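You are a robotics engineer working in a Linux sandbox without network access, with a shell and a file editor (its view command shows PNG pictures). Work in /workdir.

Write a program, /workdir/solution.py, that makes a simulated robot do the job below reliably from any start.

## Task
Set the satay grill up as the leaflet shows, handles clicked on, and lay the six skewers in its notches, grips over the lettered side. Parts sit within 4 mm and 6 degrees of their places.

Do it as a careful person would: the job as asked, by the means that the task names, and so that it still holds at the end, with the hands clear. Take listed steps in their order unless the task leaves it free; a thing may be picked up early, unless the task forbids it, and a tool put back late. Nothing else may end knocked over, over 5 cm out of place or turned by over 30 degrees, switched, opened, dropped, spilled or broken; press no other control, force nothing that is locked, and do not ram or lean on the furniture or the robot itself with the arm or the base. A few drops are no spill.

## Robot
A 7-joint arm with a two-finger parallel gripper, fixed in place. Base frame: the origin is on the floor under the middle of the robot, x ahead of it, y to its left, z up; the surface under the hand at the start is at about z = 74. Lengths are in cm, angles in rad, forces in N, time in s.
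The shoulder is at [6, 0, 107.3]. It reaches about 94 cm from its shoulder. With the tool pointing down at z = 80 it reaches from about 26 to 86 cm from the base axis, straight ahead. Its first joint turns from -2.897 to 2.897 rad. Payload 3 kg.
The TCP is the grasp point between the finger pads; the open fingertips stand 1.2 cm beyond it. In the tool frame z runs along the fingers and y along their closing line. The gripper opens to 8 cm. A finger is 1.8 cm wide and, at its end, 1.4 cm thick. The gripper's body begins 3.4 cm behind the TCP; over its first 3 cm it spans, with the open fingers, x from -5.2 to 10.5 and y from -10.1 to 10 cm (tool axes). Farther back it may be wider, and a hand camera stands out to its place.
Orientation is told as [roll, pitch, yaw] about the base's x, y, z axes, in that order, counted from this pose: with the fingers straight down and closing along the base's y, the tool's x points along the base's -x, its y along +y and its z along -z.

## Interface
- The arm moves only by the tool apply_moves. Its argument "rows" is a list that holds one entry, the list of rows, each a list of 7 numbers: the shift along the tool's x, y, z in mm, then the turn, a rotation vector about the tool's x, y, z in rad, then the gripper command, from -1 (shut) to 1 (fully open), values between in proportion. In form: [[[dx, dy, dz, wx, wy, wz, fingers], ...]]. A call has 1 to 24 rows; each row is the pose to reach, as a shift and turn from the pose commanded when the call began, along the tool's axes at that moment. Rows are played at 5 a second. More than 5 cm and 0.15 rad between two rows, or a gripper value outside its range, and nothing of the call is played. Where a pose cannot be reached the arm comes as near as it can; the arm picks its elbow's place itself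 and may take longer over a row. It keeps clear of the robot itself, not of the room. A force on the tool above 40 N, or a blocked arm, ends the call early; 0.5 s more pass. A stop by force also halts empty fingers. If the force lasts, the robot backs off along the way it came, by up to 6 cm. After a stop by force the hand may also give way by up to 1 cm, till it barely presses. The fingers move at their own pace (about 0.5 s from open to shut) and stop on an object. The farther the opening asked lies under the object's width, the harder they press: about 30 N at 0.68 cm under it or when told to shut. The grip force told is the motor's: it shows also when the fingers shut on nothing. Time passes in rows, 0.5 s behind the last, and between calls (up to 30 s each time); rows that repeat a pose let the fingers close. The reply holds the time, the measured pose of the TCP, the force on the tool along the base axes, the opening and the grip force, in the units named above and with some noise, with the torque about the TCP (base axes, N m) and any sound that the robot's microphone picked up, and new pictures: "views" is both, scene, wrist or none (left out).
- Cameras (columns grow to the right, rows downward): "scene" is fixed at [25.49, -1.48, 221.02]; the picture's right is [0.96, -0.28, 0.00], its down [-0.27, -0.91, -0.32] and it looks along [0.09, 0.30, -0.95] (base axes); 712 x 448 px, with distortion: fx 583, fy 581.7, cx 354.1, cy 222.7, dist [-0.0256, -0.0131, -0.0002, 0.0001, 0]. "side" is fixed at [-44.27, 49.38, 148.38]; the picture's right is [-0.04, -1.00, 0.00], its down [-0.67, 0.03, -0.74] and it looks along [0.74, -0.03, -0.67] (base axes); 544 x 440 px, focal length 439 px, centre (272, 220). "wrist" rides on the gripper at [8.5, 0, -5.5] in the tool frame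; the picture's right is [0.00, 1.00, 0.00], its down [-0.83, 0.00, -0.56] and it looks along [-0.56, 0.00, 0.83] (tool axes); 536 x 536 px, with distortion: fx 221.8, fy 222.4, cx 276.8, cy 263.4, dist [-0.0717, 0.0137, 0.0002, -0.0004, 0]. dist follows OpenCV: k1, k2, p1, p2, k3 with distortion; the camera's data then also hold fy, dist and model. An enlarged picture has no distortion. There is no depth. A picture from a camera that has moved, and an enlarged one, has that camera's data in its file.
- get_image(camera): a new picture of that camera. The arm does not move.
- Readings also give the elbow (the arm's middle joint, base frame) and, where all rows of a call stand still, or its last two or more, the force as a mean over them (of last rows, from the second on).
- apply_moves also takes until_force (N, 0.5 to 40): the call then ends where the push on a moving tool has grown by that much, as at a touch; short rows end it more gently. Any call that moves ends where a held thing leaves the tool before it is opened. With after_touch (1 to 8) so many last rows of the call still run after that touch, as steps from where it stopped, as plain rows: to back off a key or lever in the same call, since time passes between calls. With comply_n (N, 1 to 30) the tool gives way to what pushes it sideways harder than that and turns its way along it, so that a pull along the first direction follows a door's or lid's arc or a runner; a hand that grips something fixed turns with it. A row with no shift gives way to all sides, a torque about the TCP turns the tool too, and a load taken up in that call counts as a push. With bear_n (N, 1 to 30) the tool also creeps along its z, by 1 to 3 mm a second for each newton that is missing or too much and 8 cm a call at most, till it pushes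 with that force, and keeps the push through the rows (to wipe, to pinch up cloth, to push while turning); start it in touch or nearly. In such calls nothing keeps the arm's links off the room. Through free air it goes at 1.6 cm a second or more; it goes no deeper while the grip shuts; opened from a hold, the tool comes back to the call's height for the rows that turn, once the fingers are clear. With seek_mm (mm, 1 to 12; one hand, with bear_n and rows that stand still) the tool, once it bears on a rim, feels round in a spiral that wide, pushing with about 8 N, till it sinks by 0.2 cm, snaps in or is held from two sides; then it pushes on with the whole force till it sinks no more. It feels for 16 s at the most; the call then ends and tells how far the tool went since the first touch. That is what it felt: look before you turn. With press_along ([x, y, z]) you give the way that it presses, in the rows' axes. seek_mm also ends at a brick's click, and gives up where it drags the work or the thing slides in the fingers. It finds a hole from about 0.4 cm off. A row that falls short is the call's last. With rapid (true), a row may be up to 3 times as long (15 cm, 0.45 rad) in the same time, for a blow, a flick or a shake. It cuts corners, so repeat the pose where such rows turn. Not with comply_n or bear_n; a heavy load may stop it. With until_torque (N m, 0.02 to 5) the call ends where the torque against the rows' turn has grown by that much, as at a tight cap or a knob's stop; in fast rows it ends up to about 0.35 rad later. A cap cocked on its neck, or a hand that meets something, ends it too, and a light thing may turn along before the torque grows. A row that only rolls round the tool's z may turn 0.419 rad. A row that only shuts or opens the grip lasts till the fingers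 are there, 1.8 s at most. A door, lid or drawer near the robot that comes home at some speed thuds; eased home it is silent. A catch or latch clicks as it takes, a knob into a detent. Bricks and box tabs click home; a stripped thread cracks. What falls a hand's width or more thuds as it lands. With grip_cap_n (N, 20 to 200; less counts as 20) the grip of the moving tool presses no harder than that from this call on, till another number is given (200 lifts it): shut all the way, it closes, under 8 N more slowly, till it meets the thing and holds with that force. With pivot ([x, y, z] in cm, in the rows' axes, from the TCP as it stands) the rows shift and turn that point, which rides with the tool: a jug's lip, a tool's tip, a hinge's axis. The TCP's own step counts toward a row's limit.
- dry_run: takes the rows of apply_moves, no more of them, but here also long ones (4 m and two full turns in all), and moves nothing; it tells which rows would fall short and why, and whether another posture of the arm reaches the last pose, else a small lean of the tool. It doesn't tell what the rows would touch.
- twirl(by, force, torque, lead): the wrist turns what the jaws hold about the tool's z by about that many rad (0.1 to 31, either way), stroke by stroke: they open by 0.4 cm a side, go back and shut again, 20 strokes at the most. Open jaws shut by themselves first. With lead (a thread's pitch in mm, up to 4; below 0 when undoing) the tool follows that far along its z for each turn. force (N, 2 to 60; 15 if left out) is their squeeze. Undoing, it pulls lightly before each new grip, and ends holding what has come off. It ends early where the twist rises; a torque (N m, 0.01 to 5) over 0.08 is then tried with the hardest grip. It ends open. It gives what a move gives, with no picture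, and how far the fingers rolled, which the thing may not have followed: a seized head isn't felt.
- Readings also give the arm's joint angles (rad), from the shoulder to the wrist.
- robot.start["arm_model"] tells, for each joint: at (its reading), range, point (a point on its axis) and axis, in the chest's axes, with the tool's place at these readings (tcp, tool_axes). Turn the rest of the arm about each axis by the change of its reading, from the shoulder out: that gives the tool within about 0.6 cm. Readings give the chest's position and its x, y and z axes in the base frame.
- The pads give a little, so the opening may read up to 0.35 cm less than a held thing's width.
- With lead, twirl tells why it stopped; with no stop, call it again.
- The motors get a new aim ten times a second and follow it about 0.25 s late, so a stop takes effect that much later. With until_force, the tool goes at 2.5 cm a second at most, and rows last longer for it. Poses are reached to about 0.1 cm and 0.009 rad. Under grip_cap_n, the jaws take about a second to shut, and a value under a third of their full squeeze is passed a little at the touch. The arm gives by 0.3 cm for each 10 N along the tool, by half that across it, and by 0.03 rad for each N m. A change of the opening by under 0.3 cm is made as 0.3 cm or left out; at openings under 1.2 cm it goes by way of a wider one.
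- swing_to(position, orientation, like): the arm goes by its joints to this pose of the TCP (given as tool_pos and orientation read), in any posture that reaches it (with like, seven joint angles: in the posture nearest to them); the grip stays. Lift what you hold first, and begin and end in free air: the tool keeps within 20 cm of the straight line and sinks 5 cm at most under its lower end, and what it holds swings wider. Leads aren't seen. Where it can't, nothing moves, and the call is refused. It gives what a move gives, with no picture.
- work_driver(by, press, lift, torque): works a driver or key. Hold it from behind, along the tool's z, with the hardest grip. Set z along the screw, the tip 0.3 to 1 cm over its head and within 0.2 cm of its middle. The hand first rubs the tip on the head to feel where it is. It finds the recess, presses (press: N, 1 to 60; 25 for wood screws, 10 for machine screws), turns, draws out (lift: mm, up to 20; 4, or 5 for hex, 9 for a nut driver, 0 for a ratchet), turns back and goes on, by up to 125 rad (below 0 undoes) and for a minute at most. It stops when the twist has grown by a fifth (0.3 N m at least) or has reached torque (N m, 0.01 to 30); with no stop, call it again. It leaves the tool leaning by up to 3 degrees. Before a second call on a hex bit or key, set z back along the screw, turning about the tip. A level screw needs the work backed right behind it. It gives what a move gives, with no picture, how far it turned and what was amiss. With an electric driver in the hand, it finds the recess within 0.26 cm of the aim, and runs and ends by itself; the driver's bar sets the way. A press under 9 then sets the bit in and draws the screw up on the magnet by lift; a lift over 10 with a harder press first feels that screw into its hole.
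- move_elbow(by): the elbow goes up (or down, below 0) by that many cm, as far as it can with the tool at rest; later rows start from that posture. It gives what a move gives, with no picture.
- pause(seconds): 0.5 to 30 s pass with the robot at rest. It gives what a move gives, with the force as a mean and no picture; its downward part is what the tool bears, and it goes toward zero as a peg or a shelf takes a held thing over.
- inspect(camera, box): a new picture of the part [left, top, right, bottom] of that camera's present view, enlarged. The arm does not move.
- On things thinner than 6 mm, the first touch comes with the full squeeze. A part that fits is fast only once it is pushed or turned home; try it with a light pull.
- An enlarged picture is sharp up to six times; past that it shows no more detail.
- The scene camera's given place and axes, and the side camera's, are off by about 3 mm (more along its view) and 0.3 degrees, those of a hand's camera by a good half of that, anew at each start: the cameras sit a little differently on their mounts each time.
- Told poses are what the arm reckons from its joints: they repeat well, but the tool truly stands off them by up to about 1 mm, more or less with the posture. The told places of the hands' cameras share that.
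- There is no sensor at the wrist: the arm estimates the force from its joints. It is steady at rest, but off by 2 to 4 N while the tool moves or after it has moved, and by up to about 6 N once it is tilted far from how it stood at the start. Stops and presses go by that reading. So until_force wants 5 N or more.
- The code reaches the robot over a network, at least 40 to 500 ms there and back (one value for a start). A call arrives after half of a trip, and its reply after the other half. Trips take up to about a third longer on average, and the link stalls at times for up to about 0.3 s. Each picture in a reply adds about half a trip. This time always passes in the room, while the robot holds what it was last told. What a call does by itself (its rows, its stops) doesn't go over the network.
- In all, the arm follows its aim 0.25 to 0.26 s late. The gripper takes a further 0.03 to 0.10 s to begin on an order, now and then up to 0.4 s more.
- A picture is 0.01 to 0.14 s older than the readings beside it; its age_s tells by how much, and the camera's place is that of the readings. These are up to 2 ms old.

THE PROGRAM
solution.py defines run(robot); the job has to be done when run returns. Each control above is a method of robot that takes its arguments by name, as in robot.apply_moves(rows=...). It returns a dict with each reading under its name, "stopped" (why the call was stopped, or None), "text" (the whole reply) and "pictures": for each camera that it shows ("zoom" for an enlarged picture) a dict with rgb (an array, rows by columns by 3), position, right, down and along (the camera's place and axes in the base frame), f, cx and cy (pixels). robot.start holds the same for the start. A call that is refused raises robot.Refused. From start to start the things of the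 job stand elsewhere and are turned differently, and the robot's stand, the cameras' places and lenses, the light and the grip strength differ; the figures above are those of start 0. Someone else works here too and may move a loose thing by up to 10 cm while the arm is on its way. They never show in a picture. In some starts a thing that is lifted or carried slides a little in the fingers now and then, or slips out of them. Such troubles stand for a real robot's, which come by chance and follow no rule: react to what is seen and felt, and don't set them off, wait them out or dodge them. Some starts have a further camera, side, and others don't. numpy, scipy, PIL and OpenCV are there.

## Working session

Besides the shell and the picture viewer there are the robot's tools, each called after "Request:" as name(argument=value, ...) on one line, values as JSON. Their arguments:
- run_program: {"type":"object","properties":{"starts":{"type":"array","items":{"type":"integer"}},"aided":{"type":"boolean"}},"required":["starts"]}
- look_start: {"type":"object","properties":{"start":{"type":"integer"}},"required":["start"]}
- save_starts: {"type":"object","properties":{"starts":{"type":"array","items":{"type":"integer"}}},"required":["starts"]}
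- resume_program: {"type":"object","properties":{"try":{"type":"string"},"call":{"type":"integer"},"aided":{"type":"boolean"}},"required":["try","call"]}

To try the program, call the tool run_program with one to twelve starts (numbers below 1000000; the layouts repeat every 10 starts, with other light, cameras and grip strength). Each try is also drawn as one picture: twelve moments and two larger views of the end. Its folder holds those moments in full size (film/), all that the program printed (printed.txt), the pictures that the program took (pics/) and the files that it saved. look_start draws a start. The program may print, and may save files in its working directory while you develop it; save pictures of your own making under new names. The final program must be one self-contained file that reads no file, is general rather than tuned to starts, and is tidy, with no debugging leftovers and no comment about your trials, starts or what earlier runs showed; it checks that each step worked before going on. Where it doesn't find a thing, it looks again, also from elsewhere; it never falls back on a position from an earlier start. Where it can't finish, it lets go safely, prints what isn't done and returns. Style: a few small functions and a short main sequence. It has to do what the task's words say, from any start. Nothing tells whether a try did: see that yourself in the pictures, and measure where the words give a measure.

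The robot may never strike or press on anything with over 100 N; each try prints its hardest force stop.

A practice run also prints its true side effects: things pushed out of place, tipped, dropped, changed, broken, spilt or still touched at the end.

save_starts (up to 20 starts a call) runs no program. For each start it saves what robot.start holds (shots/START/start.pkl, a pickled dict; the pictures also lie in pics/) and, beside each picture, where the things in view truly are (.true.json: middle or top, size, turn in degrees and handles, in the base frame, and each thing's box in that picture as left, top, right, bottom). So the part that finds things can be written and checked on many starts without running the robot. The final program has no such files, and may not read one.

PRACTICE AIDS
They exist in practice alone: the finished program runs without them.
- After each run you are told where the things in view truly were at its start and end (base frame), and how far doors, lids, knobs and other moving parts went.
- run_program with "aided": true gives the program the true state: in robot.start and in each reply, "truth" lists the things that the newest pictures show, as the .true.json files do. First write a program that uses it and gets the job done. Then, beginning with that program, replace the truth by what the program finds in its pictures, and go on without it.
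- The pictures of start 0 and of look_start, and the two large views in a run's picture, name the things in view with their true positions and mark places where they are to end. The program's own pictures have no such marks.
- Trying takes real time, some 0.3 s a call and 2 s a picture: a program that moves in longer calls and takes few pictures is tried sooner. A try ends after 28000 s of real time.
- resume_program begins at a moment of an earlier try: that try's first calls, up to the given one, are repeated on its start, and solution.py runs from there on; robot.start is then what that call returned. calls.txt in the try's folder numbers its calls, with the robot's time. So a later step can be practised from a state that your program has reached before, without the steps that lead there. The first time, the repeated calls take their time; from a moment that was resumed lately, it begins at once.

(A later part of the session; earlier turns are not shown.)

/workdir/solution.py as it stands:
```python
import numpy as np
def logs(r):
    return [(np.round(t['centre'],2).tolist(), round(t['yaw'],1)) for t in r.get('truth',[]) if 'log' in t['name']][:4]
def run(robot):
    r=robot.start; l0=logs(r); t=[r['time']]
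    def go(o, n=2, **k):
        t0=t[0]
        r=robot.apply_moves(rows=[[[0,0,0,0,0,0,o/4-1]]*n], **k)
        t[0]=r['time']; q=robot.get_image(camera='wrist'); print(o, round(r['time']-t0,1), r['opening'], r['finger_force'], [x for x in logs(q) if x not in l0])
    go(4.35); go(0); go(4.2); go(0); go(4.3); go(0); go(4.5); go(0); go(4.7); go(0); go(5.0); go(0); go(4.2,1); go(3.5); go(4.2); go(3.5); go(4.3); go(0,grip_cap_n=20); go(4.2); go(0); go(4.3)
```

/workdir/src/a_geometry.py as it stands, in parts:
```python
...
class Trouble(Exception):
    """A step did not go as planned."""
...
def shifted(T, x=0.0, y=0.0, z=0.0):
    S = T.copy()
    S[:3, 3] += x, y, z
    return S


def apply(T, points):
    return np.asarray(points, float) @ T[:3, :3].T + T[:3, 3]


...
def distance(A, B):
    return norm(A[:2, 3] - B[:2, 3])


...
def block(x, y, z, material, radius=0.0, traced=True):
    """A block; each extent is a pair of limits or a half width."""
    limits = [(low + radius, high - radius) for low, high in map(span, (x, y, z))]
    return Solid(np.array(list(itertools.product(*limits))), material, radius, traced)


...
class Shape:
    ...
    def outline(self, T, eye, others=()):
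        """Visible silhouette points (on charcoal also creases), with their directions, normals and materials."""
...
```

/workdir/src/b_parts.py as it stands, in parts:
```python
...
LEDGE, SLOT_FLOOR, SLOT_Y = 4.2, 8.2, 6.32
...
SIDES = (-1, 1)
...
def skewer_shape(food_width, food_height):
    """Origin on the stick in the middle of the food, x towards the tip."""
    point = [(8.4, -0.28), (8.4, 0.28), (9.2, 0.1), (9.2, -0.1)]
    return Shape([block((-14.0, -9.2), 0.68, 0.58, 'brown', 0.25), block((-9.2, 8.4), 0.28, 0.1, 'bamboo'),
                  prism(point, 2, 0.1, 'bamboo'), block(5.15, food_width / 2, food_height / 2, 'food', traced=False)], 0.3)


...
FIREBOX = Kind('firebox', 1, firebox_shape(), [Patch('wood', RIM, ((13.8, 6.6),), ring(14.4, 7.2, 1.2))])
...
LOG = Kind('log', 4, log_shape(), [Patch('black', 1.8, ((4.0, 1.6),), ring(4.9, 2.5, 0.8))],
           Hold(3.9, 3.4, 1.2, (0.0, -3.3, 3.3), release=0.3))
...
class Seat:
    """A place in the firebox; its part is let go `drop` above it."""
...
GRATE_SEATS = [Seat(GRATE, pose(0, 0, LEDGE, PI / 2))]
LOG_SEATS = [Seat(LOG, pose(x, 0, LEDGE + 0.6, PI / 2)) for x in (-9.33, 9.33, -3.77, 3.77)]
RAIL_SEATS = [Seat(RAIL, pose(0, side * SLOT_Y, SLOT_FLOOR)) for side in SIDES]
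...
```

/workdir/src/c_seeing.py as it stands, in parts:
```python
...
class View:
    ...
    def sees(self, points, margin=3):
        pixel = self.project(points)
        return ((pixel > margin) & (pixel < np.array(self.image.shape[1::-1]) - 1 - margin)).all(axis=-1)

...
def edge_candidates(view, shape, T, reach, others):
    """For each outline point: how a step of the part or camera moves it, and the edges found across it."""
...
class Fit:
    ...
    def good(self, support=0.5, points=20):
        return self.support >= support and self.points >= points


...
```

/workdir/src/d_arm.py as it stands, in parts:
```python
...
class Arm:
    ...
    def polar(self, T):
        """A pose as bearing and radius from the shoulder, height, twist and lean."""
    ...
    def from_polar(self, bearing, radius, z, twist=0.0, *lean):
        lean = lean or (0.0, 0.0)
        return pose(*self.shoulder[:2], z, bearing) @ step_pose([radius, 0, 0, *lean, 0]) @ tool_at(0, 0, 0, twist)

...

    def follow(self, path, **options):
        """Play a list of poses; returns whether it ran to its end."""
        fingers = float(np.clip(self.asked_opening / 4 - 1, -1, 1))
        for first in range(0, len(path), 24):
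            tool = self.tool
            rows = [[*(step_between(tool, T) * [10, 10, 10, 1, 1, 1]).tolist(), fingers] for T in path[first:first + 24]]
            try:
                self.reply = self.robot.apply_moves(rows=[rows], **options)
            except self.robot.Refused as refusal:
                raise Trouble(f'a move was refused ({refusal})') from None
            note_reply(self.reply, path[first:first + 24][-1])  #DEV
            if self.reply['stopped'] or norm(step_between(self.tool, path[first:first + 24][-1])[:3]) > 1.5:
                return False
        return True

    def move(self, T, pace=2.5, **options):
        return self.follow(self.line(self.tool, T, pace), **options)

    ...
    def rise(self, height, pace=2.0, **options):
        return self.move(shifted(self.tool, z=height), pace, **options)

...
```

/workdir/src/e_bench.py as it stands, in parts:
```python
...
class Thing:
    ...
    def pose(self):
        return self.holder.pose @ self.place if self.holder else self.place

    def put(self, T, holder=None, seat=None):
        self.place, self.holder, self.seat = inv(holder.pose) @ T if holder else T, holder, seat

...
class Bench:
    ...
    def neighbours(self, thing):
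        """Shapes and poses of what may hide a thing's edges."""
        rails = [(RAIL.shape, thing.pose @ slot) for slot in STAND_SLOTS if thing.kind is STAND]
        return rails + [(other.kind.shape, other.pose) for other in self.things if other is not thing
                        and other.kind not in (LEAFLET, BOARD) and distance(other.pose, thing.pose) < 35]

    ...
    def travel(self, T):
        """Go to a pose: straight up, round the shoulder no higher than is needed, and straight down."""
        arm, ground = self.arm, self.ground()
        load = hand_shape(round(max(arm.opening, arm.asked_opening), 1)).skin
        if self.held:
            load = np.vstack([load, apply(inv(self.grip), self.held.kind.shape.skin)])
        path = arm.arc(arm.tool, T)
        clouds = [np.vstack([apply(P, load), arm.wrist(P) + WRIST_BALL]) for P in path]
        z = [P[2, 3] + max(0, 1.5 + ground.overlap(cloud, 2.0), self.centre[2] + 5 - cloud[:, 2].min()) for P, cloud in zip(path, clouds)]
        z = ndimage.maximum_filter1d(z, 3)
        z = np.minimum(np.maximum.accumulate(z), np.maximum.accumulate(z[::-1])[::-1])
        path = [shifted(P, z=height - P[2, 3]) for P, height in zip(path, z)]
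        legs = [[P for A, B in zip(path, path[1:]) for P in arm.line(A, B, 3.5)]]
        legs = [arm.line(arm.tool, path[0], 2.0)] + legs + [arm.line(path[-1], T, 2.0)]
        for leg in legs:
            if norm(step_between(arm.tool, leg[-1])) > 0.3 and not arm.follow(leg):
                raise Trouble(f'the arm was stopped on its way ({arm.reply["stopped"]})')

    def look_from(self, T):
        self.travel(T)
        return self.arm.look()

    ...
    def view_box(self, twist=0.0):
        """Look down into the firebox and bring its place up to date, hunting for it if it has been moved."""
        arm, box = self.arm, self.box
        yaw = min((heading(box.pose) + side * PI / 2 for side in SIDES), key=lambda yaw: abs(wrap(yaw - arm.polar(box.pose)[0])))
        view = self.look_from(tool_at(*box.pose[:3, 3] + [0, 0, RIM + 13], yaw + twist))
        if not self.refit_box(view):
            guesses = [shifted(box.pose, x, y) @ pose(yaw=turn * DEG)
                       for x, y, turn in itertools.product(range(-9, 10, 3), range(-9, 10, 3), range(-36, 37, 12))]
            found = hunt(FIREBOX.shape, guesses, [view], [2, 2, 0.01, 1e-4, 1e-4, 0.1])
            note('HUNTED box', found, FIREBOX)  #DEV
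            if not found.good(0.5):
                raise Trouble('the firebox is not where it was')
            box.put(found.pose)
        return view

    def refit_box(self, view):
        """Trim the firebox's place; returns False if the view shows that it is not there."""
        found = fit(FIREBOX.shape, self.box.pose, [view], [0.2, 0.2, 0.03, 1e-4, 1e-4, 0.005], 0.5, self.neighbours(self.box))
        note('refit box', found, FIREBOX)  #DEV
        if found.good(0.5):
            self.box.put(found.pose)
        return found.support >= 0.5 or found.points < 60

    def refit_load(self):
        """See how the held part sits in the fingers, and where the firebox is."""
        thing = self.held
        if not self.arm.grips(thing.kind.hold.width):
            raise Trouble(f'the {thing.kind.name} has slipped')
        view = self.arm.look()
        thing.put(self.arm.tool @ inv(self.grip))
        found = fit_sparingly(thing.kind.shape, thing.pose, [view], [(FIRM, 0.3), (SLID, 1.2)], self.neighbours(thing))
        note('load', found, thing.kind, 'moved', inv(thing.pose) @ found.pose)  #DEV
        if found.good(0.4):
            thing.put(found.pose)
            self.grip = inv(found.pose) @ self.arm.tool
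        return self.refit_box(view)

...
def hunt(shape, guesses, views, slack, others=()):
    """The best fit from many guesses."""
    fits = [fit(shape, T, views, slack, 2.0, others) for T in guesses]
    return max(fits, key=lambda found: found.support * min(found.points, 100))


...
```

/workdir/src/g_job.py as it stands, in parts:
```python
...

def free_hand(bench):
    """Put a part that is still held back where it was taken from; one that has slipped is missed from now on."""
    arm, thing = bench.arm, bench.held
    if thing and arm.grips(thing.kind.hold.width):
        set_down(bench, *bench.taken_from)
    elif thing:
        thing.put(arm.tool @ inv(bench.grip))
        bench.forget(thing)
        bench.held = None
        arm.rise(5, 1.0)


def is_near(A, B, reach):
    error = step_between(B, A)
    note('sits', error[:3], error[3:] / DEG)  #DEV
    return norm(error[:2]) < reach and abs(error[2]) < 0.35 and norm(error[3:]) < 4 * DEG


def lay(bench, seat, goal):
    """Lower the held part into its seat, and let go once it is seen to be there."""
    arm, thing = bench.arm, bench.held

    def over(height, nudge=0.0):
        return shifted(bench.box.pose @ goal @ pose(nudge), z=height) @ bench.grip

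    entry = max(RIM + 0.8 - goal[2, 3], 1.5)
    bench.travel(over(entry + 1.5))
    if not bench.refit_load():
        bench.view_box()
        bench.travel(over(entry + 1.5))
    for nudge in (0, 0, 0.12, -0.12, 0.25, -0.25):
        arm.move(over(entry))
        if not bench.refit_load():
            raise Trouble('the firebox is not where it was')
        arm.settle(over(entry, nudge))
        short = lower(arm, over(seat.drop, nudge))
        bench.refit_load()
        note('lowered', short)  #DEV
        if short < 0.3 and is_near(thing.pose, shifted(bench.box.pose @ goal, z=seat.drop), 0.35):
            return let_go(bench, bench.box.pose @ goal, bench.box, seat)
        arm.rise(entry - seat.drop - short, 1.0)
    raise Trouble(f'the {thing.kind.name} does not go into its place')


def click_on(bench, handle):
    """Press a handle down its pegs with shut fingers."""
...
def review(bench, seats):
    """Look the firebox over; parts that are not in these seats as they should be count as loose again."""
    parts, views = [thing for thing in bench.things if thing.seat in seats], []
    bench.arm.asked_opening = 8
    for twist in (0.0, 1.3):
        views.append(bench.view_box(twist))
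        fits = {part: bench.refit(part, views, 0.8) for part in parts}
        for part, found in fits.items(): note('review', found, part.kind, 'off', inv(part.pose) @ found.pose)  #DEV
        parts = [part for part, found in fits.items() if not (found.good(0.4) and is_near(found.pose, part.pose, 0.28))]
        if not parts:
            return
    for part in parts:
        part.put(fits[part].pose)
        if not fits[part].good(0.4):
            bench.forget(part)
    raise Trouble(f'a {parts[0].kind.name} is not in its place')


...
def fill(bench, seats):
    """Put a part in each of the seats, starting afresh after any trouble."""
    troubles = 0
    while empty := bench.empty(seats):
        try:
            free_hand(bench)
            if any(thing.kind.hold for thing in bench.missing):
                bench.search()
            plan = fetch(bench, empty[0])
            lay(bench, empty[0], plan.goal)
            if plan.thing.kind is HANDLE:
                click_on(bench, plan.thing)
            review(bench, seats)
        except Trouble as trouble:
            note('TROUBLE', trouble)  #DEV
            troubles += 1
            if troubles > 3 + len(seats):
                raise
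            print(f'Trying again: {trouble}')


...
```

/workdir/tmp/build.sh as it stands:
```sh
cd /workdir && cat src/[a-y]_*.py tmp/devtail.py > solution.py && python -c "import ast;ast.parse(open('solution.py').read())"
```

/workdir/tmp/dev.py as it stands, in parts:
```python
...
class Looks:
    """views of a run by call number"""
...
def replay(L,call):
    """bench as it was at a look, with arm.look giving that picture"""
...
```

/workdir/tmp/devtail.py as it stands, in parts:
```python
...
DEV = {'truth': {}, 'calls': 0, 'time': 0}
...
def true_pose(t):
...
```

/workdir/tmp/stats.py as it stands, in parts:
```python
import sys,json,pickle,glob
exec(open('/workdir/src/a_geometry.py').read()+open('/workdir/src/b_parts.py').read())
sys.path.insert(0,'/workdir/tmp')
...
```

```bash
cd /workdir; sh tmp/build.sh; grep -h "rail" runs/018_start4[26]/log.txt runs/016_start3[39]/log.txt | grep -E "load|locate|pinch|review" | sed -E 's/(load|review|locate) \[[^]]*\]/\1/; s/ [0-9]+s\]/]/' | cut -c1-110 | head -60; cat tmp/dev.py | head -80
```

```text
[233] locate s=0.92 n=101 rail stand
[235] locate s=0.96 n=68 rail stand
[240] pinch rail stand -0.041 1.930 30.800
[248] locate s=0.89 n=158 rail stand
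[248] locate s=0.96 n=427 err=[0. 0. 0.1 -0.2] rail
[250] locate s=0.94 n=107 rail stand
[250] locate s=0.98 n=393 err=[0. 0. 0.1 -0.2] rail
[253] pinch rail 0.017 0.280 30.900
[257] load s=0.92 n=225 err=[0.1 -0.1 0.4 0.] rail moved [0. 0.06 0. 0.13 0.01 -0.03]
[259] load s=0.88 n=226 err=[0.1 -0.1 0.4 0.5] tilt=1 rail moved [-0.01 -0.04 0. -0.03 0. 0.01]
[264] load s=0.88 n=225 err=[0.2 -0.1 0.4 -0.2] rail moved [0. -0.01 0. -0.19 0. 0.]
[269] review s=0.87 n=440 err=[0.1 -0.1 0.1 -0.1] rail off [-0.02 0.03 0. 0.15 0.01 0.]
[272] locate s=0.96 n=158 rail stand
[272] locate s=0.96 n=393 err=[-0.1 0. 0.1 -0.1] rail
[274] locate s=0.97 n=107 rail stand
[274] locate s=0.97 n=393 err=[-0.1 0. 0.2 -0.1] rail
[277] pinch rail 0.050 0.280 31.000
[281] load s=0.71 n=232 err=[0. -0.1 0.2 0.] rail moved [0. 0.03 0. 0.08 0.02 -0.01]
[283] load s=0.85 n=227 err=[0. -0.1 0.2 -0.5] rail moved [-0.01 -0.01 0. -0.05 -0.01 0.01]
[288] load s=0.94 n=227 err=[0.1 -0.1 0.2 -0.4] rail moved [0. 0.02 0. 0.1 0. 0.]
[293] review s=0.86 n=440 err=[0.1 -0.1 0.1 -0.1] rail off [-0.02 0.02 0. 0.18 -0.01 0.]
[293] review s=0.51 n=398 err=[0. 0.3 0.1 -0.4] rail off [0.04 -0.37 0. -0.06 -0.01 -0.01]
[295] review s=0.64 n=792 err=[0. 0. 0.1 -0.3] rail off [0.01 -0.1 0. 0.05 -0.03 0.03]
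[298] locate s=1.00 n=100 rail stand
[300] locate s=0.99 n=71 rail stand
[306] pinch rail stand -0.001 1.930 31.000
[225] locate s=0.92 n=100 rail stand
[227] locate s=0.94 n=68 rail stand
[230] pinch rail stand -0.024 1.940 34.600
[237] locate s=0.98 n=158 rail stand
[237] locate s=0.95 n=427 err=[0.1 0. 0.1 0.3] rail
[239] locate s=0.89 n=107 rail stand
[239] locate s=0.97 n=391 err=[0.1 0. 0.1 0.2] rail
[243] pinch rail 0.016 0.270 34.800
[247] load s=0.82 n=234 err=[0. 0.1 0.5 -0.1] rail moved [0.01 -0.01 0. 0.19 0. 0.]
[249] load s=0.88 n=234 err=[0. 0. 0.5 0.1] rail moved [0. -0.01 0. -0.05 -0.01 -0.01]
[252] load s=0.94 n=232 err=[0. 0. 0.5 0.5] rail moved [-0.01 -0.03 0. -0.05 -0.02 0.]
[255] load s=0.90 n=231 err=[0. 0. 0.5 0.6] rail moved [-0.01 0.03 0. 0.11 -0.01 -0.02]
[258] load s=0.95 n=232 err=[0. 0. 0.5 0.5] rail moved [-0.01 -0.02 0. -0.04 -0.02 0.]
[261] load s=0.91 n=232 err=[0. 0. 0.6 0.5] tilt=1 rail moved [-0.01 0.05 0. -0.06 0. -0.03]
[266] load s=0.91 n=232 err=[0.1 0.1 0.5 0.5] rail moved [0.01 -0.05 0. 0.04 -0.01 0.01]
[269] load s=0.89 n=231 err=[0.1 0. 0.5 0.6] rail moved [0. 0.02 0. -0.01 -0.01 -0.02]
[274] load s=0.94 n=232 err=[0.1 0. 0.5 0.5] rail moved [-0.01 -0.03 0. -0.01 -0.02 0.]
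[277] load s=0.92 n=234 err=[0. 0. 0.5 0.5] rail moved [-0.01 0.02 0. 0.04 -0.01 -0.02]
[282] load s=0.90 n=232 err=[0.1 0. 0.5 -0.3] tilt=4 rail moved [0. 0. 0. -0.1 0. -0.02]
[285] load s=0.89 n=233 err=[0.2 0. 0.5 -0.3] tilt=3 rail moved [-0.01 0. 0. 0.02 0. -0.01]
[290] load s=0.94 n=234 err=[0.1 0. 0.5 -0.4] rail moved [-0.01 -0.02 0. 0.01 -0.01 0.]
[304] locate s=0.99 n=158 rail stand
[304] locate s=0.96 n=433 err=[0. 0.1 0.1 0.3] rail
[306] locate s=0.93 n=108 rail stand
[306] locate s=0.97 n=391 err=[0. 0.1 0.1 0.3] rail
[309] pinch rail 0.049 0.270 35.000
[313] load s=0.82 n=238 err=[-0.1 0. 0.1 0.5] rail moved [-0.01 -0.01 0. 0.17 0.02 0.01]
[315] load s=0.95 n=232 err=[0. 0. 0.1 0.1] rail moved [-0.02 -0.01 0. 0.03 0.01 0.]
[320] load s=0.99 n=240 err=[0. 0.1 0.1 0.5] rail moved [-0.03 -0.02 0. -0.05 0. 0.]
[325] review s=0.88 n=392 err=[0. 0. 0. 0.6] rail off [0.04 0. 0. 0.02 0. -0.04]
[328] locate s=0.99 n=158 rail stand
[328] locate s=0.96 n=427 err=[0. 0.1 0.1 0.5] rail
[330] locate s=1.00 n=107 rail stand
[330] locate s=0.98 n=393 err=[0. 0.1 0.1 0.5] rail
import sys,json,pickle,glob,time
for _f in sorted(glob.glob('/workdir/src/[a-y]_*.py')): exec(compile(open(_f).read(),_f,'exec'))
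np.set_printoptions(precision=2,suppress=True,linewidth=170)
def toolpose(pos,ori):
    T=np.eye(4); T[:3,:3]=Rotation.from_euler('xyz',ori).as_matrix()@np.diag([-1.,1,-1]); T[:3,3]=pos; return T
def oldview(run,name,cam,opening=8.0):
    d=pickle.load(open(f'/workdir/runs/{run}/{name}.pkl','rb'))
    return View(d['pic'],cam,[(hand_shape(opening),toolpose(d['tool_pos'],d['orientation']))])
def six(T):
    r=Rotation.from_matrix(T[:3,:3]).as_euler('xyz',degrees=True); return np.r_[T[:3,3],r[::-1]]
def draw(view,items,scale=1,others=(),gamma=0.7):
    im=(255*(view.picture['rgb'][:,:,::-1]/255.)**gamma).astype(np.uint8)
    im=cv2.resize(im,None,fx=scale,fy=scale,interpolation=cv2.INTER_CUBIC)
    for shape,T in items:
        P,_,_,_=shape.outline(T,view.eye,[*view.hidden,*others])
        for u,v in (view.project(P)+0.5)*scale-0.5:
            if u>-100: cv2.circle(im,(int(round(u*16)),int(round(v*16))),14,(0,0,255),-1,cv2.LINE_AA,4)
    return im
def sheet(ims,cols,out='/workdir/tmp/a.png'):
    H=max(i.shape[0] for i in ims); W=max(i.shape[1] for i in ims); rows=(len(ims)+cols-1)//cols
    M=np.zeros((rows*H,cols*W,3),np.uint8)
    for k,i in enumerate(ims): M[k//cols*H:k//cols*H+i.shape[0],k%cols*W:k%cols*W+i.shape[1]]=i
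    cv2.imwrite(out,M)
def residuals(shape,T,V,reach=0.3,sym=(1,1,0),least=12,others=()):
    R={}
    for v in V:
        lever,off,st,px=edge_candidates(v,shape,T,reach,others)
        if not len(px): continue
        P,al,out,m=shape.outline(T,v.eye,[*v.hidden,*others]); s=v.sees(P,6); P=apply(inv(T),P[s]); out=out[s]@T[:3,:3]; al=al[s]@T[:3,:3]
        b=(st*np.exp(-0.5*(off/(0.8*reach))**2)).argmax(1); r=off[np.arange(len(b)),b]; ok=st[np.arange(len(b)),b]>0.3
        core=shape.samples[np.argmin(norm(P[:,None]-shape.samples[None,:,:3],axis=2),axis=1),:3]
        for p,o,a,x in zip(core[ok],out[ok],al[ok],r[ok]):
            k=np.abs(a).argmax(); sg=np.where(np.array(sym)>0,np.sign(p),1)
            if abs(a[k])<0.99: continue
            key=('xyz'[k],)+tuple(np.round(np.delete(p*sg,k),2).tolist())
            R.setdefault(key,[]).append(np.r_[np.delete(o*sg,k),x])
    for k,v in sorted(R.items()):
        v=np.array(v)
        if len(v)>least: print('   ',k,len(v),'move',np.linalg.solve(v[:,:2].T@v[:,:2]+0.3*np.eye(2),v[:,:2].T@v[:,2]),'n',v[:,:2].mean(0),'r',v[:,2].mean().round(3))
def vortho(view,T,u,v,w,ur,vr,s=40,gamma=0.6):
    us=np.arange(ur[0],ur[1],1/s); vs=np.arange(vr[1],vr[0],-1/s); X=np.zeros((len(vs),len(us),3))+w
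    X[...,u]=us[None]; X[...,v]=vs[:,None]
    im=cv2.remap(view.picture['rgb'][:,:,::-1].copy(),view.project(apply(T,X)).astype(np.float32),None,cv2.INTER_CUBIC)
    im=(255*(im/255.)**gamma).astype(np.uint8)
    for a in range(int(np.ceil(ur[0])),int(ur[1])+1):
        if s<20 and a%5: continue
        for b in range(int(np.ceil(vr[0])),int(vr[1])+1):
          if s>=20 or b%5==0: cv2.drawMarker(im,(int(round((a-ur[0])*s)),int(round((vr[1]-b)*s))),(0,0,255),cv2.MARKER_CROSS,5)
        cv2.putText(im,str(a),(int((a-ur[0])*s)-6,12),0,0.4,(0,255,255),1)
    for b in range(int(np.ceil(vr[0])),int(vr[1])+1): cv2.putText(im,str(b),(0,int((vr[1]-b)*s)+4),0,0.4,(0,255,255),1)
    return im
def shot(s,c):
    d=pickle.load(open(f'/workdir/shots/{s}/start.pkl','rb'))
    return View(d['pictures'][c],Camera(),[(hand_shape(8.0),toolpose(d['tool_pos'],d['orientation']))])
def truth(s):
    T={}
    for c in ('scene','wrist','side'):
        for t in json.load(open(f'/workdir/shots/{s}/pics/000_{c}.true.json'))['things']: T[(t['name'],tuple(t['centre']))]=t
    return list(T.values())
def true_poses(tr):
    out=[]
    for t in tr:
        n=t['name']; x,y,z=t['centre']; a=t['yaw']*DEG
        if 'firebox' in n: out.append((FIREBOX,pose(x,y,74,a)))
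        elif 'grate' in n: out.append((GRATE,pose(x,y,z-2.25,a+PI/2)))
        elif 'log' in n: out.append((LOG,pose(x,y,z-1.7,a+PI/2)))
        elif 'handle' in n: out.append((HANDLE,pose(x,y,z-1.2,a+PI/2)))
        elif 'rail' in n: out.append((RAIL,pose(x,y,z-1.8,a)))
        elif 'skewer' in n: out.append((SHRIMP if 'shrimp' in n else VEGETABLE,pose(x,y,z,a+PI/2)@pose(2.4)))
    r=[T for k,T in out if k is RAIL]
    if len(r)==2: out.append((STAND,pose(*(r[0][:2,3]+r[1][:2,3])/2,74,heading(r[0]))))
    return out
exec(open('/workdir/tmp/devtail.py').read()); DEV['offline']=True
import os
def rundir(name): return sorted(glob.glob(f'/workdir/runs/{name}' if '_' in str(name) else f'/workdir/runs/*_start{name}'))[-1]
def load_pic(f):
    d=json.load(open(f[:-4]+'.json')); d['rgb']=cv2.imread(f)[:,:,::-1].copy(); return d
class Looks:
    """views of a run by call number"""
    def __init__(s,name):
```

```bash
cd /workdir; sed -n 80,140p tmp/dev.py; cat tmp/t21.py
```

```text
    def __init__(s,name):
        s.dir=rundir(name); s.rows=[json.loads(l) for l in open(s.dir+'/looks.txt')]
        s.files=sorted((f for f in glob.glob(s.dir+'/pics/*.png') if not os.path.basename(f).startswith('000')),key=lambda f:int(os.path.basename(f).split('_')[0]))
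        s.truths=dict(json.loads(l) for l in open(s.dir+'/truths.txt')) if os.path.exists(s.dir+'/truths.txt') else {}
        s.cams={'wrist':Camera(),'scene':Camera()}; s.calls=[r[0] for r in s.rows]
        for r in s.rows: s.cams[r[1]].mount=np.array(r[5])
        for c in s.calls[:12]: s[c]
        if os.path.exists(s.dir+'/truth.json'): DEV['truth']=json.load(open(s.dir+'/truth.json'))
    def __getitem__(s,call):
        i=s.calls.index(call); r=s.rows[i]
        v=View(load_pic(s.files[i]),s.cams[r[1]],[(hand_shape(round(r[2],1)),np.array(r[3]))]); v.name=r[1]; v.tool=np.array(r[3]); v.opening=r[2]; return v
class FakeRobot:
    start=pickle.load(open('/workdir/shots/0/start.pkl','rb'))
def fake_bench(B):
    b=Bench(FakeRobot); b.missing=[]; b.box=Thing(FIREBOX,B); b.things=[b.box]; b.centre=B[:3,3].copy(); return b
def logged(name,key):
    import re
    for l in open(rundir(name)+'/log.txt'):
        if key in l:
            x,y,z,a,p,r=map(float,re.search(r'\[([^\]]*)\]',l.split(key)[1]).group(1).split()); yield int(l[1:].split()[0]),pose(x,y,z,a*DEG,p*DEG,r*DEG)
KINDS={k.name:k for k in (FIREBOX,LEAFLET,BOARD,STAND,GRATE,HANDLE,LOG,RAIL,SHRIMP,VEGETABLE)}
def replay(L,call):
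    """bench as it was at a look, with arm.look giving that picture"""
    r=L.rows[L.calls.index(call)]; st=r[6]; b=Bench(FakeRobot); v=L[call]
    b.things=[Thing(KINDS[n],np.array(P)) for n,P,h in st['things']]
    for t,(n,P,h) in zip(b.things,st['things']): t.holder=None if h is None else b.things[h]
    b.box=b.things[0]; b.centre=np.array(st['centre']); b.arm.cameras=L.cams
    if st['held'] is not None: b.held=b.things[st['held']]; b.grip=np.array(st['grip'])
    T=v.tool; b.arm.reply=dict(tool_pos=T[:3,3],orientation=Rotation.from_matrix((T@DOWN)[:3,:3]).as_euler('xyz'),opening=v.opening)
    b.arm.look=lambda name='wrist': v
    b.table=[c[:2] for t in b.things for c in apply(t.pose,t.kind.shape.solids[0].corners)]
    DEV['truth']=L.truths.get(call,DEV['truth']); DEV['calls']=call
    return b,v
def drawfit(view,shape,T,others=(),gamma=0.6,scale=1):
    im=draw(view,[],scale=scale,gamma=gamma)
    P,_,_,_=shape.outline(T,view.eye,[*view.hidden,*others]); P=P[view.sees(P,6)]
    lever,off,st,px=edge_candidates(view,shape,T,0.15,others)
    s=ramp((st*(np.abs(off)<(1.2*px+0.04)[:,None])).max(axis=1),0.15,0.45)
    for (u,v),k in zip((view.project(P)+0.5)*scale-0.5,s): cv2.circle(im,(int(round(u*16)),int(round(v*16))),20,(0,int(255*k),int(255*(1-k))),-1,cv2.LINE_AA,4)
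    return im
# fit quality vs truth by kind and situation; guesses are offset from truth. usage: t21.py kinds(comma) runs...
exec(open('/workdir/tmp/dev.py').read())
def note(*a): pass
exec(os.environ.get('SET',''))
rng=np.random.default_rng(0); rows={}; V=os.environ.get('V')
for name in sys.argv[2:]:
    L=Looks(name)
    for r in L.rows:
        c=r[0]; st=r[6]
        if not st or r[1]!='wrist' or c not in L.truths or len(st['things'])<10: continue
        for i,(n,P,h) in enumerate(st['things']):
            if not any(k in n for k in sys.argv[1].split(',')) or 'stand' in n: continue
            W=np.array(P) if h is None else np.array(st['things'][h][1])@np.array(P); tool=np.array(r[3])
            held=i==st['held']
            if held: W=tool@inv(np.array(st['grip']))
            over=h==0 and norm(tool[:2,3]-np.array(st['centre'][:2]))<1.5 and tool[2,3]>95 and st['held'] is None
            if n=='firebox':
                if norm(tool[:2,3]-W[:2,3])>19 or c%3: continue
            elif not over and (norm(apply(W,[KINDS[n].hold.along[0],0,0])[:2]-tool[:2,3])>4.5 or tool[2,3]-W[2,3]>14): continue
            b,v=replay(L,c); th=b.things[i]; th.put(W)
            if b.held: b.held.put(tool@inv(b.grip))
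            tt=[(T,t) for t in L.truths[c] for k,T in [true_pose(t)] if k is th.kind]
            if not tt: continue
            T,t=min(tt,key=lambda p:distance(p[0],W))
            if t['tilt']>1 or distance(T,W)>1.5: continue
            if abs(wrap(heading(T)-heading(W)))>2: T=T@pose(yaw=PI)
            sit='held' if held else 'over' if over else 'box' if h==0 else 'table'
            G=T@pose(*rng.normal(0,[0.2,0.05 if held else 0.15,0.01]),rng.normal(0,0.01 if held else 0.015)); O=b.neighbours(th)
            sl=SLID if held else PROPPED if th.kind.rest else FLAT
            f=fit(th.kind.shape,G,[v],sl,0.8,O); g=fit(th.kind.shape,T@pose(1.8,0,-1.5) if held else T@pose(2.5,2,0,0.3),[v],FIRM if held else sl,0.3 if held else 0.8,O)
            e=six(inv(T)@f.pose); rows.setdefault((n[-6:],sit),[]).append(np.r_[e,f.support,f.points,g.support])
            if V and (norm(e[:2])>0.3 or f.support<0.45): print('  ',name,c,sit,e,f'{f.support:.2f}',f.points)
for k,v in sorted(rows.items()):
    v=np.array(v); print(k,len(v),'mean',v[:,:5].mean(0),'std',v[:,:5].std(0),'max',norm(v[:,:2],axis=1).max().round(1),'s',np.percentile(v[:,6],[0,10,50]),'false',np.percentile(v[:,8],[50,90,100]))
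```

```bash
cd /workdir; cat > tmp/t25.py <<'E'
# residuals of skewer end edges against truth
exec(open('/workdir/tmp/dev.py').read())
def note(*a): pass
R={}
for name in sys.argv[1:]:
    L=Looks(name)
    for r in L.rows:
        c=r[0]; st=r[6]
        if not st or r[1]!='wrist' or c not in L.truths or len(st['things'])<10 or c<330: continue
        b,v=replay(L,c)
        if b.held: b.held.put(np.array(r[3])@inv(b.grip))
        for th in b.things:
            if 'skewer' not in th.kind.name: continue
            tt=[(T,t) for t in L.truths[c] for k,T in [true_pose(t)] if k is th.kind]
            if not tt: continue
            T,t=min(tt,key=lambda p:distance(p[0],th.pose))
            if t['tilt']>0 or distance(T,th.pose)>1: continue
            O=b.neighbours(th)
            lever,off,s,px=edge_candidates(v,th.kind.shape,T,0.5,O)
            if not len(px): continue
            P,al,out,m=th.kind.shape.outline(T,v.eye,[*v.hidden,*O]); k=v.sees(P,6); P=apply(inv(T),P[k]); out=out[k]@T[:3,:3]; al=al[k]@T[:3,:3]
            bb=(s*np.exp(-0.5*(off/0.4)**2)).argmax(1); res=off[np.arange(len(bb)),bb]; ok=(s[np.arange(len(bb)),bb]>0.3)&(px<0.13)
            for p,o,a,x in zip(P[ok],out[ok],al[ok],res[ok]):
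                key=('end' if abs(a[0])<0.3 else 'side', 'outer' if p[0]<-13.4 else 'grip' if p[0]<-9.8 else 'inner' if p[0]<-9.0 else 'stick' if p[0]<8.4 else 'tip', 'up' if o[2]>0.5 else 'down' if o[2]<-0.5 else 'level', 'box' if th.holder else 'held' if th is b.held else 'table')
                R.setdefault(key,[]).append(x)
for k,v in sorted(R.items()):
    if len(v)>15: print(k,len(v),np.percentile(v,[25,50,75]))
E
python tmp/t25.py 018_start42 018_start46
```

```text
('end', 'inner', 'level', 'box') 321 [-0.12 -0.08 -0.  ]
('end', 'inner', 'level', 'table') 216 [-0.09 -0.04  0.  ]
('end', 'inner', 'up', 'box') 178 [0.13 0.18 0.21]
('end', 'inner', 'up', 'held') 51 [0.1  0.13 0.18]
('end', 'inner', 'up', 'table') 196 [0.06 0.1  0.12]
('end', 'outer', 'down', 'box') 117 [-0.22 -0.19 -0.14]
('end', 'outer', 'down', 'held') 41 [-0.16 -0.13 -0.09]
('end', 'outer', 'down', 'table') 26 [-0.16 -0.12 -0.11]
('end', 'outer', 'level', 'box') 296 [-0.21 -0.15 -0.07]
('end', 'outer', 'level', 'held') 72 [-0.17 -0.05  0.06]
('end', 'outer', 'level', 'table') 475 [-0.18 -0.13 -0.07]
('end', 'outer', 'up', 'box') 27 [0.   0.03 0.04]
('end', 'stick', 'level', 'box') 93 [-0.15 -0.01  0.12]
('end', 'stick', 'level', 'table') 69 [-0.12 -0.04  0.09]
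('end', 'tip', 'down', 'table') 43 [-0.23 -0.21 -0.19]
('end', 'tip', 'level', 'box') 45 [-0.09 -0.04  0.05]
('end', 'tip', 'level', 'table') 112 [-0.01  0.09  0.16]
('end', 'tip', 'up', 'box') 23 [0.08 0.21 0.22]
('end', 'tip', 'up', 'table') 22 [0.07 0.13 0.21]
('side', 'grip', 'down', 'box') 764 [-0.21 -0.18 -0.12]
('side', 'grip', 'down', 'table') 451 [-0.09 -0.08 -0.05]
('side', 'grip', 'level', 'box') 1262 [-0.13 -0.01  0.06]
('side', 'grip', 'level', 'held') 182 [-0.15 -0.05  0.06]
('side', 'grip', 'level', 'table') 1157 [-0.09 -0.03  0.07]
('side', 'grip', 'up', 'box') 856 [0.09 0.17 0.24]
('side', 'grip', 'up', 'table') 496 [0.05 0.09 0.12]
('side', 'inner', 'down', 'box') 78 [-0.22 -0.19 -0.13]
('side', 'inner', 'down', 'table') 39 [-0.1  -0.08 -0.06]
('side', 'inner', 'level', 'box') 148 [-0.13 -0.03  0.06]
('side', 'inner', 'level', 'table') 104 [-0.11 -0.03  0.06]
('side', 'inner', 'up', 'box') 83 [0.07 0.18 0.25]
('side', 'inner', 'up', 'table') 42 [0.05 0.08 0.11]
('side', 'outer', 'down', 'box') 55 [-0.22 -0.19 -0.13]
('side', 'outer', 'down', 'table') 34 [-0.11 -0.09 -0.06]
('side', 'outer', 'level', 'box') 87 [-0.18 -0.04  0.05]
('side', 'outer', 'level', 'held') 34 [-0.15 -0.04  0.07]
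('side', 'outer', 'level', 'table') 86 [-0.13 -0.05  0.04]
('side', 'outer', 'up', 'box') 45 [0.1  0.15 0.2 ]
('side', 'outer', 'up', 'table') 34 [0.02 0.05 0.08]
('side', 'stick', 'down', 'box') 528 [-0.19 -0.16 -0.07]
('side', 'stick', 'down', 'table') 868 [-0.19 -0.13 -0.09]
('side', 'stick', 'level', 'box') 1094 [-0.07  0.03  0.13]
('side', 'stick', 'level', 'held') 220 [-0.02  0.06  0.15]
('side', 'stick', 'level', 'table') 1998 [-0.08  0.01  0.1 ]
('side', 'stick', 'up', 'box') 741 [0.13 0.21 0.26]
('side', 'stick', 'up', 'table') 847 [0.07 0.1  0.14]
('side', 'tip', 'down', 'box') 28 [-0.16 -0.13 -0.11]
('side', 'tip', 'down', 'table') 109 [-0.21 -0.18  0.  ]
('side', 'tip', 'level', 'box') 168 [-0.13 -0.02  0.08]
('side', 'tip', 'level', 'table') 247 [-0.05  0.05  0.13]
('side', 'tip', 'up', 'box') 123 [0.11 0.19 0.25]
('side', 'tip', 'up', 'table') 125 [0.02 0.11 0.18]
```

```bash
cd /workdir; cat src/[a-d]_*.py tmp/devtail.py > solution.py; cat >> solution.py <<'E'
def run(robot):
    arm=Arm(robot); print(arm.reply['joint angles'], arm.reply['elbow'])
    b=arm.polar(arm.tool)[0]
    arm.rise(8); T=arm.from_polar(b,45,108); arm.follow(arm.arc(arm.tool,T)); print(arm.reply['joint angles'], arm.reply['elbow'], arm.reply['time'])
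    r=robot.swing_to(position=arm.reply['tool_pos'], orientation=arm.reply['orientation'], like=[b,0,0,2.1,0,1.1,0]); print(r['text'])
    arm.reply=r
    for tw in (-1.8,3.3,0):
      for rad in (30,60):
        T=arm.from_polar(b,rad,100,tw); arm.follow(arm.arc(arm.tool,T)); print(tw,rad,arm.reply['joint angles'], arm.reply['elbow'])
E
```

```text
(no output)
```

Request:
resume_program(try="018_start46", call=518)

```text
start 46: the program ran to its end; ended at 800 s after 11 calls; force stops 0; side effects: none; picture: runs/023_start46/film.png
truly, at the start (base frame, cm): grill firebox middle [41.5, 40.5, 79.1], turned -42.0 degrees; fire grate middle [22.1, 59.9, 76.2], turned 45.0 degrees; charcoal log middle [3.5, 70.9, 75.7], turned -31.0 degrees; charcoal log middle [16.2, 75.3, 75.7], turned -101.0 degrees; charcoal log middle [37.6, 74.4, 75.7], turned -124.0 degrees; charcoal log middle [25.2, 83.9, 75.7], turned 138.0 degrees; notched rail middle [26.3, 30.0, 76.3], turned -47.0 degrees; notched rail middle [29.5, 33.0, 76.3], turned -47.0 degrees; shrimp skewer middle [50.6, 1.2, 75.2], turned 38.0 degrees; vegetable skewer middle [67.2, 19.7, 75.6], turned 47.0 degrees; shrimp skewer middle [56.7, 8.5, 75.5], turned 47.0 degrees; shrimp skewer middle [60.2, 12.2, 75.5], turned 47.0 degrees; vegetable skewer middle [62.1, 40.7, 74.8], turned -116.0 degrees; shrimp skewer middle [63.7, 15.9, 75.5], turned 47.0 degrees; grill handle middle [2.3, 54.5, 75.2], turned 54.0 degrees; grill handle middle [10.6, 44.1, 75.2], turned 67.0 degrees
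truly, at the end (base frame, cm): grill firebox middle [41.4, 40.5, 79.1], turned -43.0 degrees; fire grate middle [41.5, 40.5, 80.4], turned -43.0 degrees; charcoal log middle [48.4, 34.1, 80.5], turned -39.0 degrees; charcoal log middle [34.6, 46.8, 80.5], turned 137.0 degrees; charcoal log middle [38.6, 43.0, 80.5], turned 137.0 degrees; charcoal log middle [44.1, 37.9, 80.5], turned 138.0 degrees; notched rail middle [37.1, 35.8, 84.0], turned 137.0 degrees; notched rail middle [45.7, 45.2, 84.0], turned 138.0 degrees; shrimp skewer middle [31.5, 46.3, 85.0], turned -42.0 degrees; vegetable skewer middle [34.7, 43.3, 85.0], turned -43.0 degrees; shrimp skewer middle [38.1, 40.3, 85.0], turned -43.0 degrees; shrimp skewer middle [60.3, 12.4, 75.5], turned 47.0 degrees; vegetable skewer middle [62.1, 40.7, 74.8], turned -116.0 degrees; shrimp skewer middle [63.8, 16.1, 75.5], turned 47.0 degrees; grill handle middle [53.4, 29.5, 81.7], turned -43.0 degrees; grill handle middle [29.4, 51.5, 81.7], turned -43.0 degrees
[2.634, -0.625, -1.689, 2.173, -0.744, 1.025, 0.527] [26.8, -2.2, 132.39]
[2.114, -0.726, -1.082, 2.328, -0.665, 1.278, 0.539] [21.61, -11.7, 133.49] 766.0
time: 769.0
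tool_pos: [35.64, 33.87, 107.96]
orientation: [-0.004, -0.002, 0.845]
force: [-1.7, -0.3, -0.9]
wrist_torque: [0.09, -0.3, 0.43]
opening: 7.99
finger_force: 0.0
joint angles: [0.831, -0.3, 0.021, 2.374, 0.003, 1.066, 0.003]
elbow: [4.9, -0.91, 139.89]
chest position: [-0.01, -0.01, 107.3]
chest axes: [[1.0, 0.0, 0.0], [0.0, 1.0, 0.0], [0.0, 0.0, 1.0]]
-1.8 30 [0.571, -0.757, 0.312, 2.916, 0.257, 0.969, 1.609] [-8.88, -6.49, 135.6]
-1.8 60 [0.442, 0.255, 0.436, 1.953, -0.127, 0.967, 1.881] [18.3, 9.6, 136.0]
3.3 30 [0.899, -0.723, -0.056, 2.915, -0.042, 0.956, -3.271] [-2.8, -11.8, 136.5]
3.3 60 [0.909, 0.229, -0.063, 1.958, 0.019, 0.958, -3.311] [15.7, 11.72, 136.2]
0 30 [0.679, -0.744, 0.19, 2.922, 0.152, 0.955, -0.115] [-7.0, -8.48, 136.0]
0 60 [0.604, 0.239, 0.267, 1.957, -0.082, 0.962, 0.051] [17.29, 10.39, 136.1]
```

```bash
cd /workdir; python - <<'E'
import re
def sub(f,a,b,n=1):
    s=open('src/'+f).read(); assert s.count(a)>=1,(f,a); open('src/'+f,'w').write(s.replace(a,b) if n==0 else s.replace(a,b,n))
sub('b_parts.py',"block((-14.0, -9.2), 0.68, 0.58, 'brown', 0.25), block((-9.2, 8.4)","block((-13.88, -9.25), 0.68, 0.58, 'brown', 0.25), block((-9.25, 8.4)")
sub('b_parts.py',"LOG_SEATS = [Seat(LOG, pose(x, 0, LEDGE + 0.6, PI / 2)) for x in (-9.33, 9.33, -3.77, 3.77)]",
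 "LOG_SEATS = [Seat(LOG, pose(side * x, 0, LEDGE + 0.6, PI / 2), drop) for x, drop in ((9.33, 0.05), (3.85, 1.1)) for side in SIDES]")
sub('d_arm.py',"""            try:
                self.reply = self.robot.apply_moves(rows=[rows], **options)
            except self.robot.Refused as refusal:
                raise Trouble(f'a move was refused ({refusal})') from None
""","""            self.command(self.robot.apply_moves, rows=[rows], **options)
""")
sub('d_arm.py',"""    def follow(self, path""","""    def command(self, control, **arguments):
        try:
            self.reply = control(**arguments)
        except self.robot.Refused as refusal:
            raise Trouble(f'a move was refused ({refusal})') from None

    def follow(self, path""")
sub('e_bench.py',"""    def look_from(self, T):""","""    def straighten(self):
        \"\"\"Bring the elbow back on top if it has wandered off sideways.\"\"\"
        arm = self.arm
        if abs(arm.reply['joint angles'][2]) > 1.2:
            bearing = arm.polar(self.box.pose)[0]
            self.travel(arm.from_polar(bearing, 45, self.centre[2] + 34))
            note('STRAIGHTEN', arm.reply['joint angles']); DEV['calls'] += 1  #DEV
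            arm.command(arm.robot.swing_to, position=arm.reply['tool_pos'], orientation=arm.reply['orientation'],
                        like=[bearing, 0, 0, 2.3, 0, 1.1, 0])

    def look_from(self, T):""")
sub('e_bench.py',"""            found = hunt(FIREBOX.shape, guesses, [view], [2, 2, 0.01, 1e-4, 1e-4, 0.1])
            note('HUNTED box', found, FIREBOX)  #DEV
            if not found.good(0.5):""","""            found = hunt(FIREBOX.shape, guesses, [view], [2, 2, 0.01, 1e-4, 1e-4, 0.1])
            note('HUNTED box', found, FIREBOX)  #DEV
            if not found.good(0.3):""")
sub('e_bench.py',"""        if not self.refit_box(view):
            guesses""","""        if self.held:
            self.held.put(arm.tool @ inv(self.grip))
        if not self.refit_box(view):
            guesses""")
sub('e_bench.py',"""        if found.good(0.5):
            self.box.put(found.pose)
        return""","""        if found.good(0.4):
            self.box.put(found.pose)
        return""")
sub('e_bench.py',"key=lambda found: found.support * min(found.points, 100))","key=lambda found: found.support ** 2 * found.points)")
sub('g_job.py',"""    return norm(error[:2]) < reach and abs(error[2]) < 0.35 and""","""    return norm(error[:2]) < 0.33 and abs(error[2]) < 0.7 and""")
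sub('g_job.py',"def is_near(A, B, reach):","def is_near(A, B):")
sub('g_job.py',"is_near(found.pose, part.pose, 0.28)","is_near(found.pose, part.pose)")
sub('g_job.py',"""    def over(height, nudge=0.0):
        return shifted(bench.box.pose @ goal @ pose(nudge), z=height) @ bench.grip
""","""    def over(height, nudge=(0, 0)):
        return shifted(bench.box.pose @ goal @ pose(*nudge), z=height) @ bench.grip
""")
sub('g_job.py',"""    for nudge in (0, 0, 0.12, -0.12, 0.25, -0.25):
        arm.move(over(entry))
        if not bench.refit_load():
            raise Trouble('the firebox is not where it was')
""","""    for nudge in ((0, 0), (0, 0.12), (0, -0.12), (0.15, 0), (-0.15, 0)):
        arm.move(over(entry))
        bench.refit_load()
""")
sub('g_job.py',"if short < 0.3 and is_near(thing.pose, shifted(bench.box.pose @ goal, z=seat.drop), 0.35):","if short < 0.7 and is_near(thing.pose, shifted(bench.box.pose @ goal, z=seat.drop)):")
sub('g_job.py',"""                click_on(bench, plan.thing)
            review(bench, seats)""","""                click_on(bench, plan.thing)
            else:
                review(bench, seats)""")
sub('g_job.py',"""            free_hand(bench)
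            if any(""","""            free_hand(bench)
            bench.straighten()
            if any(""")
E
sh tmp/build.sh
```

```text
(no output)
```

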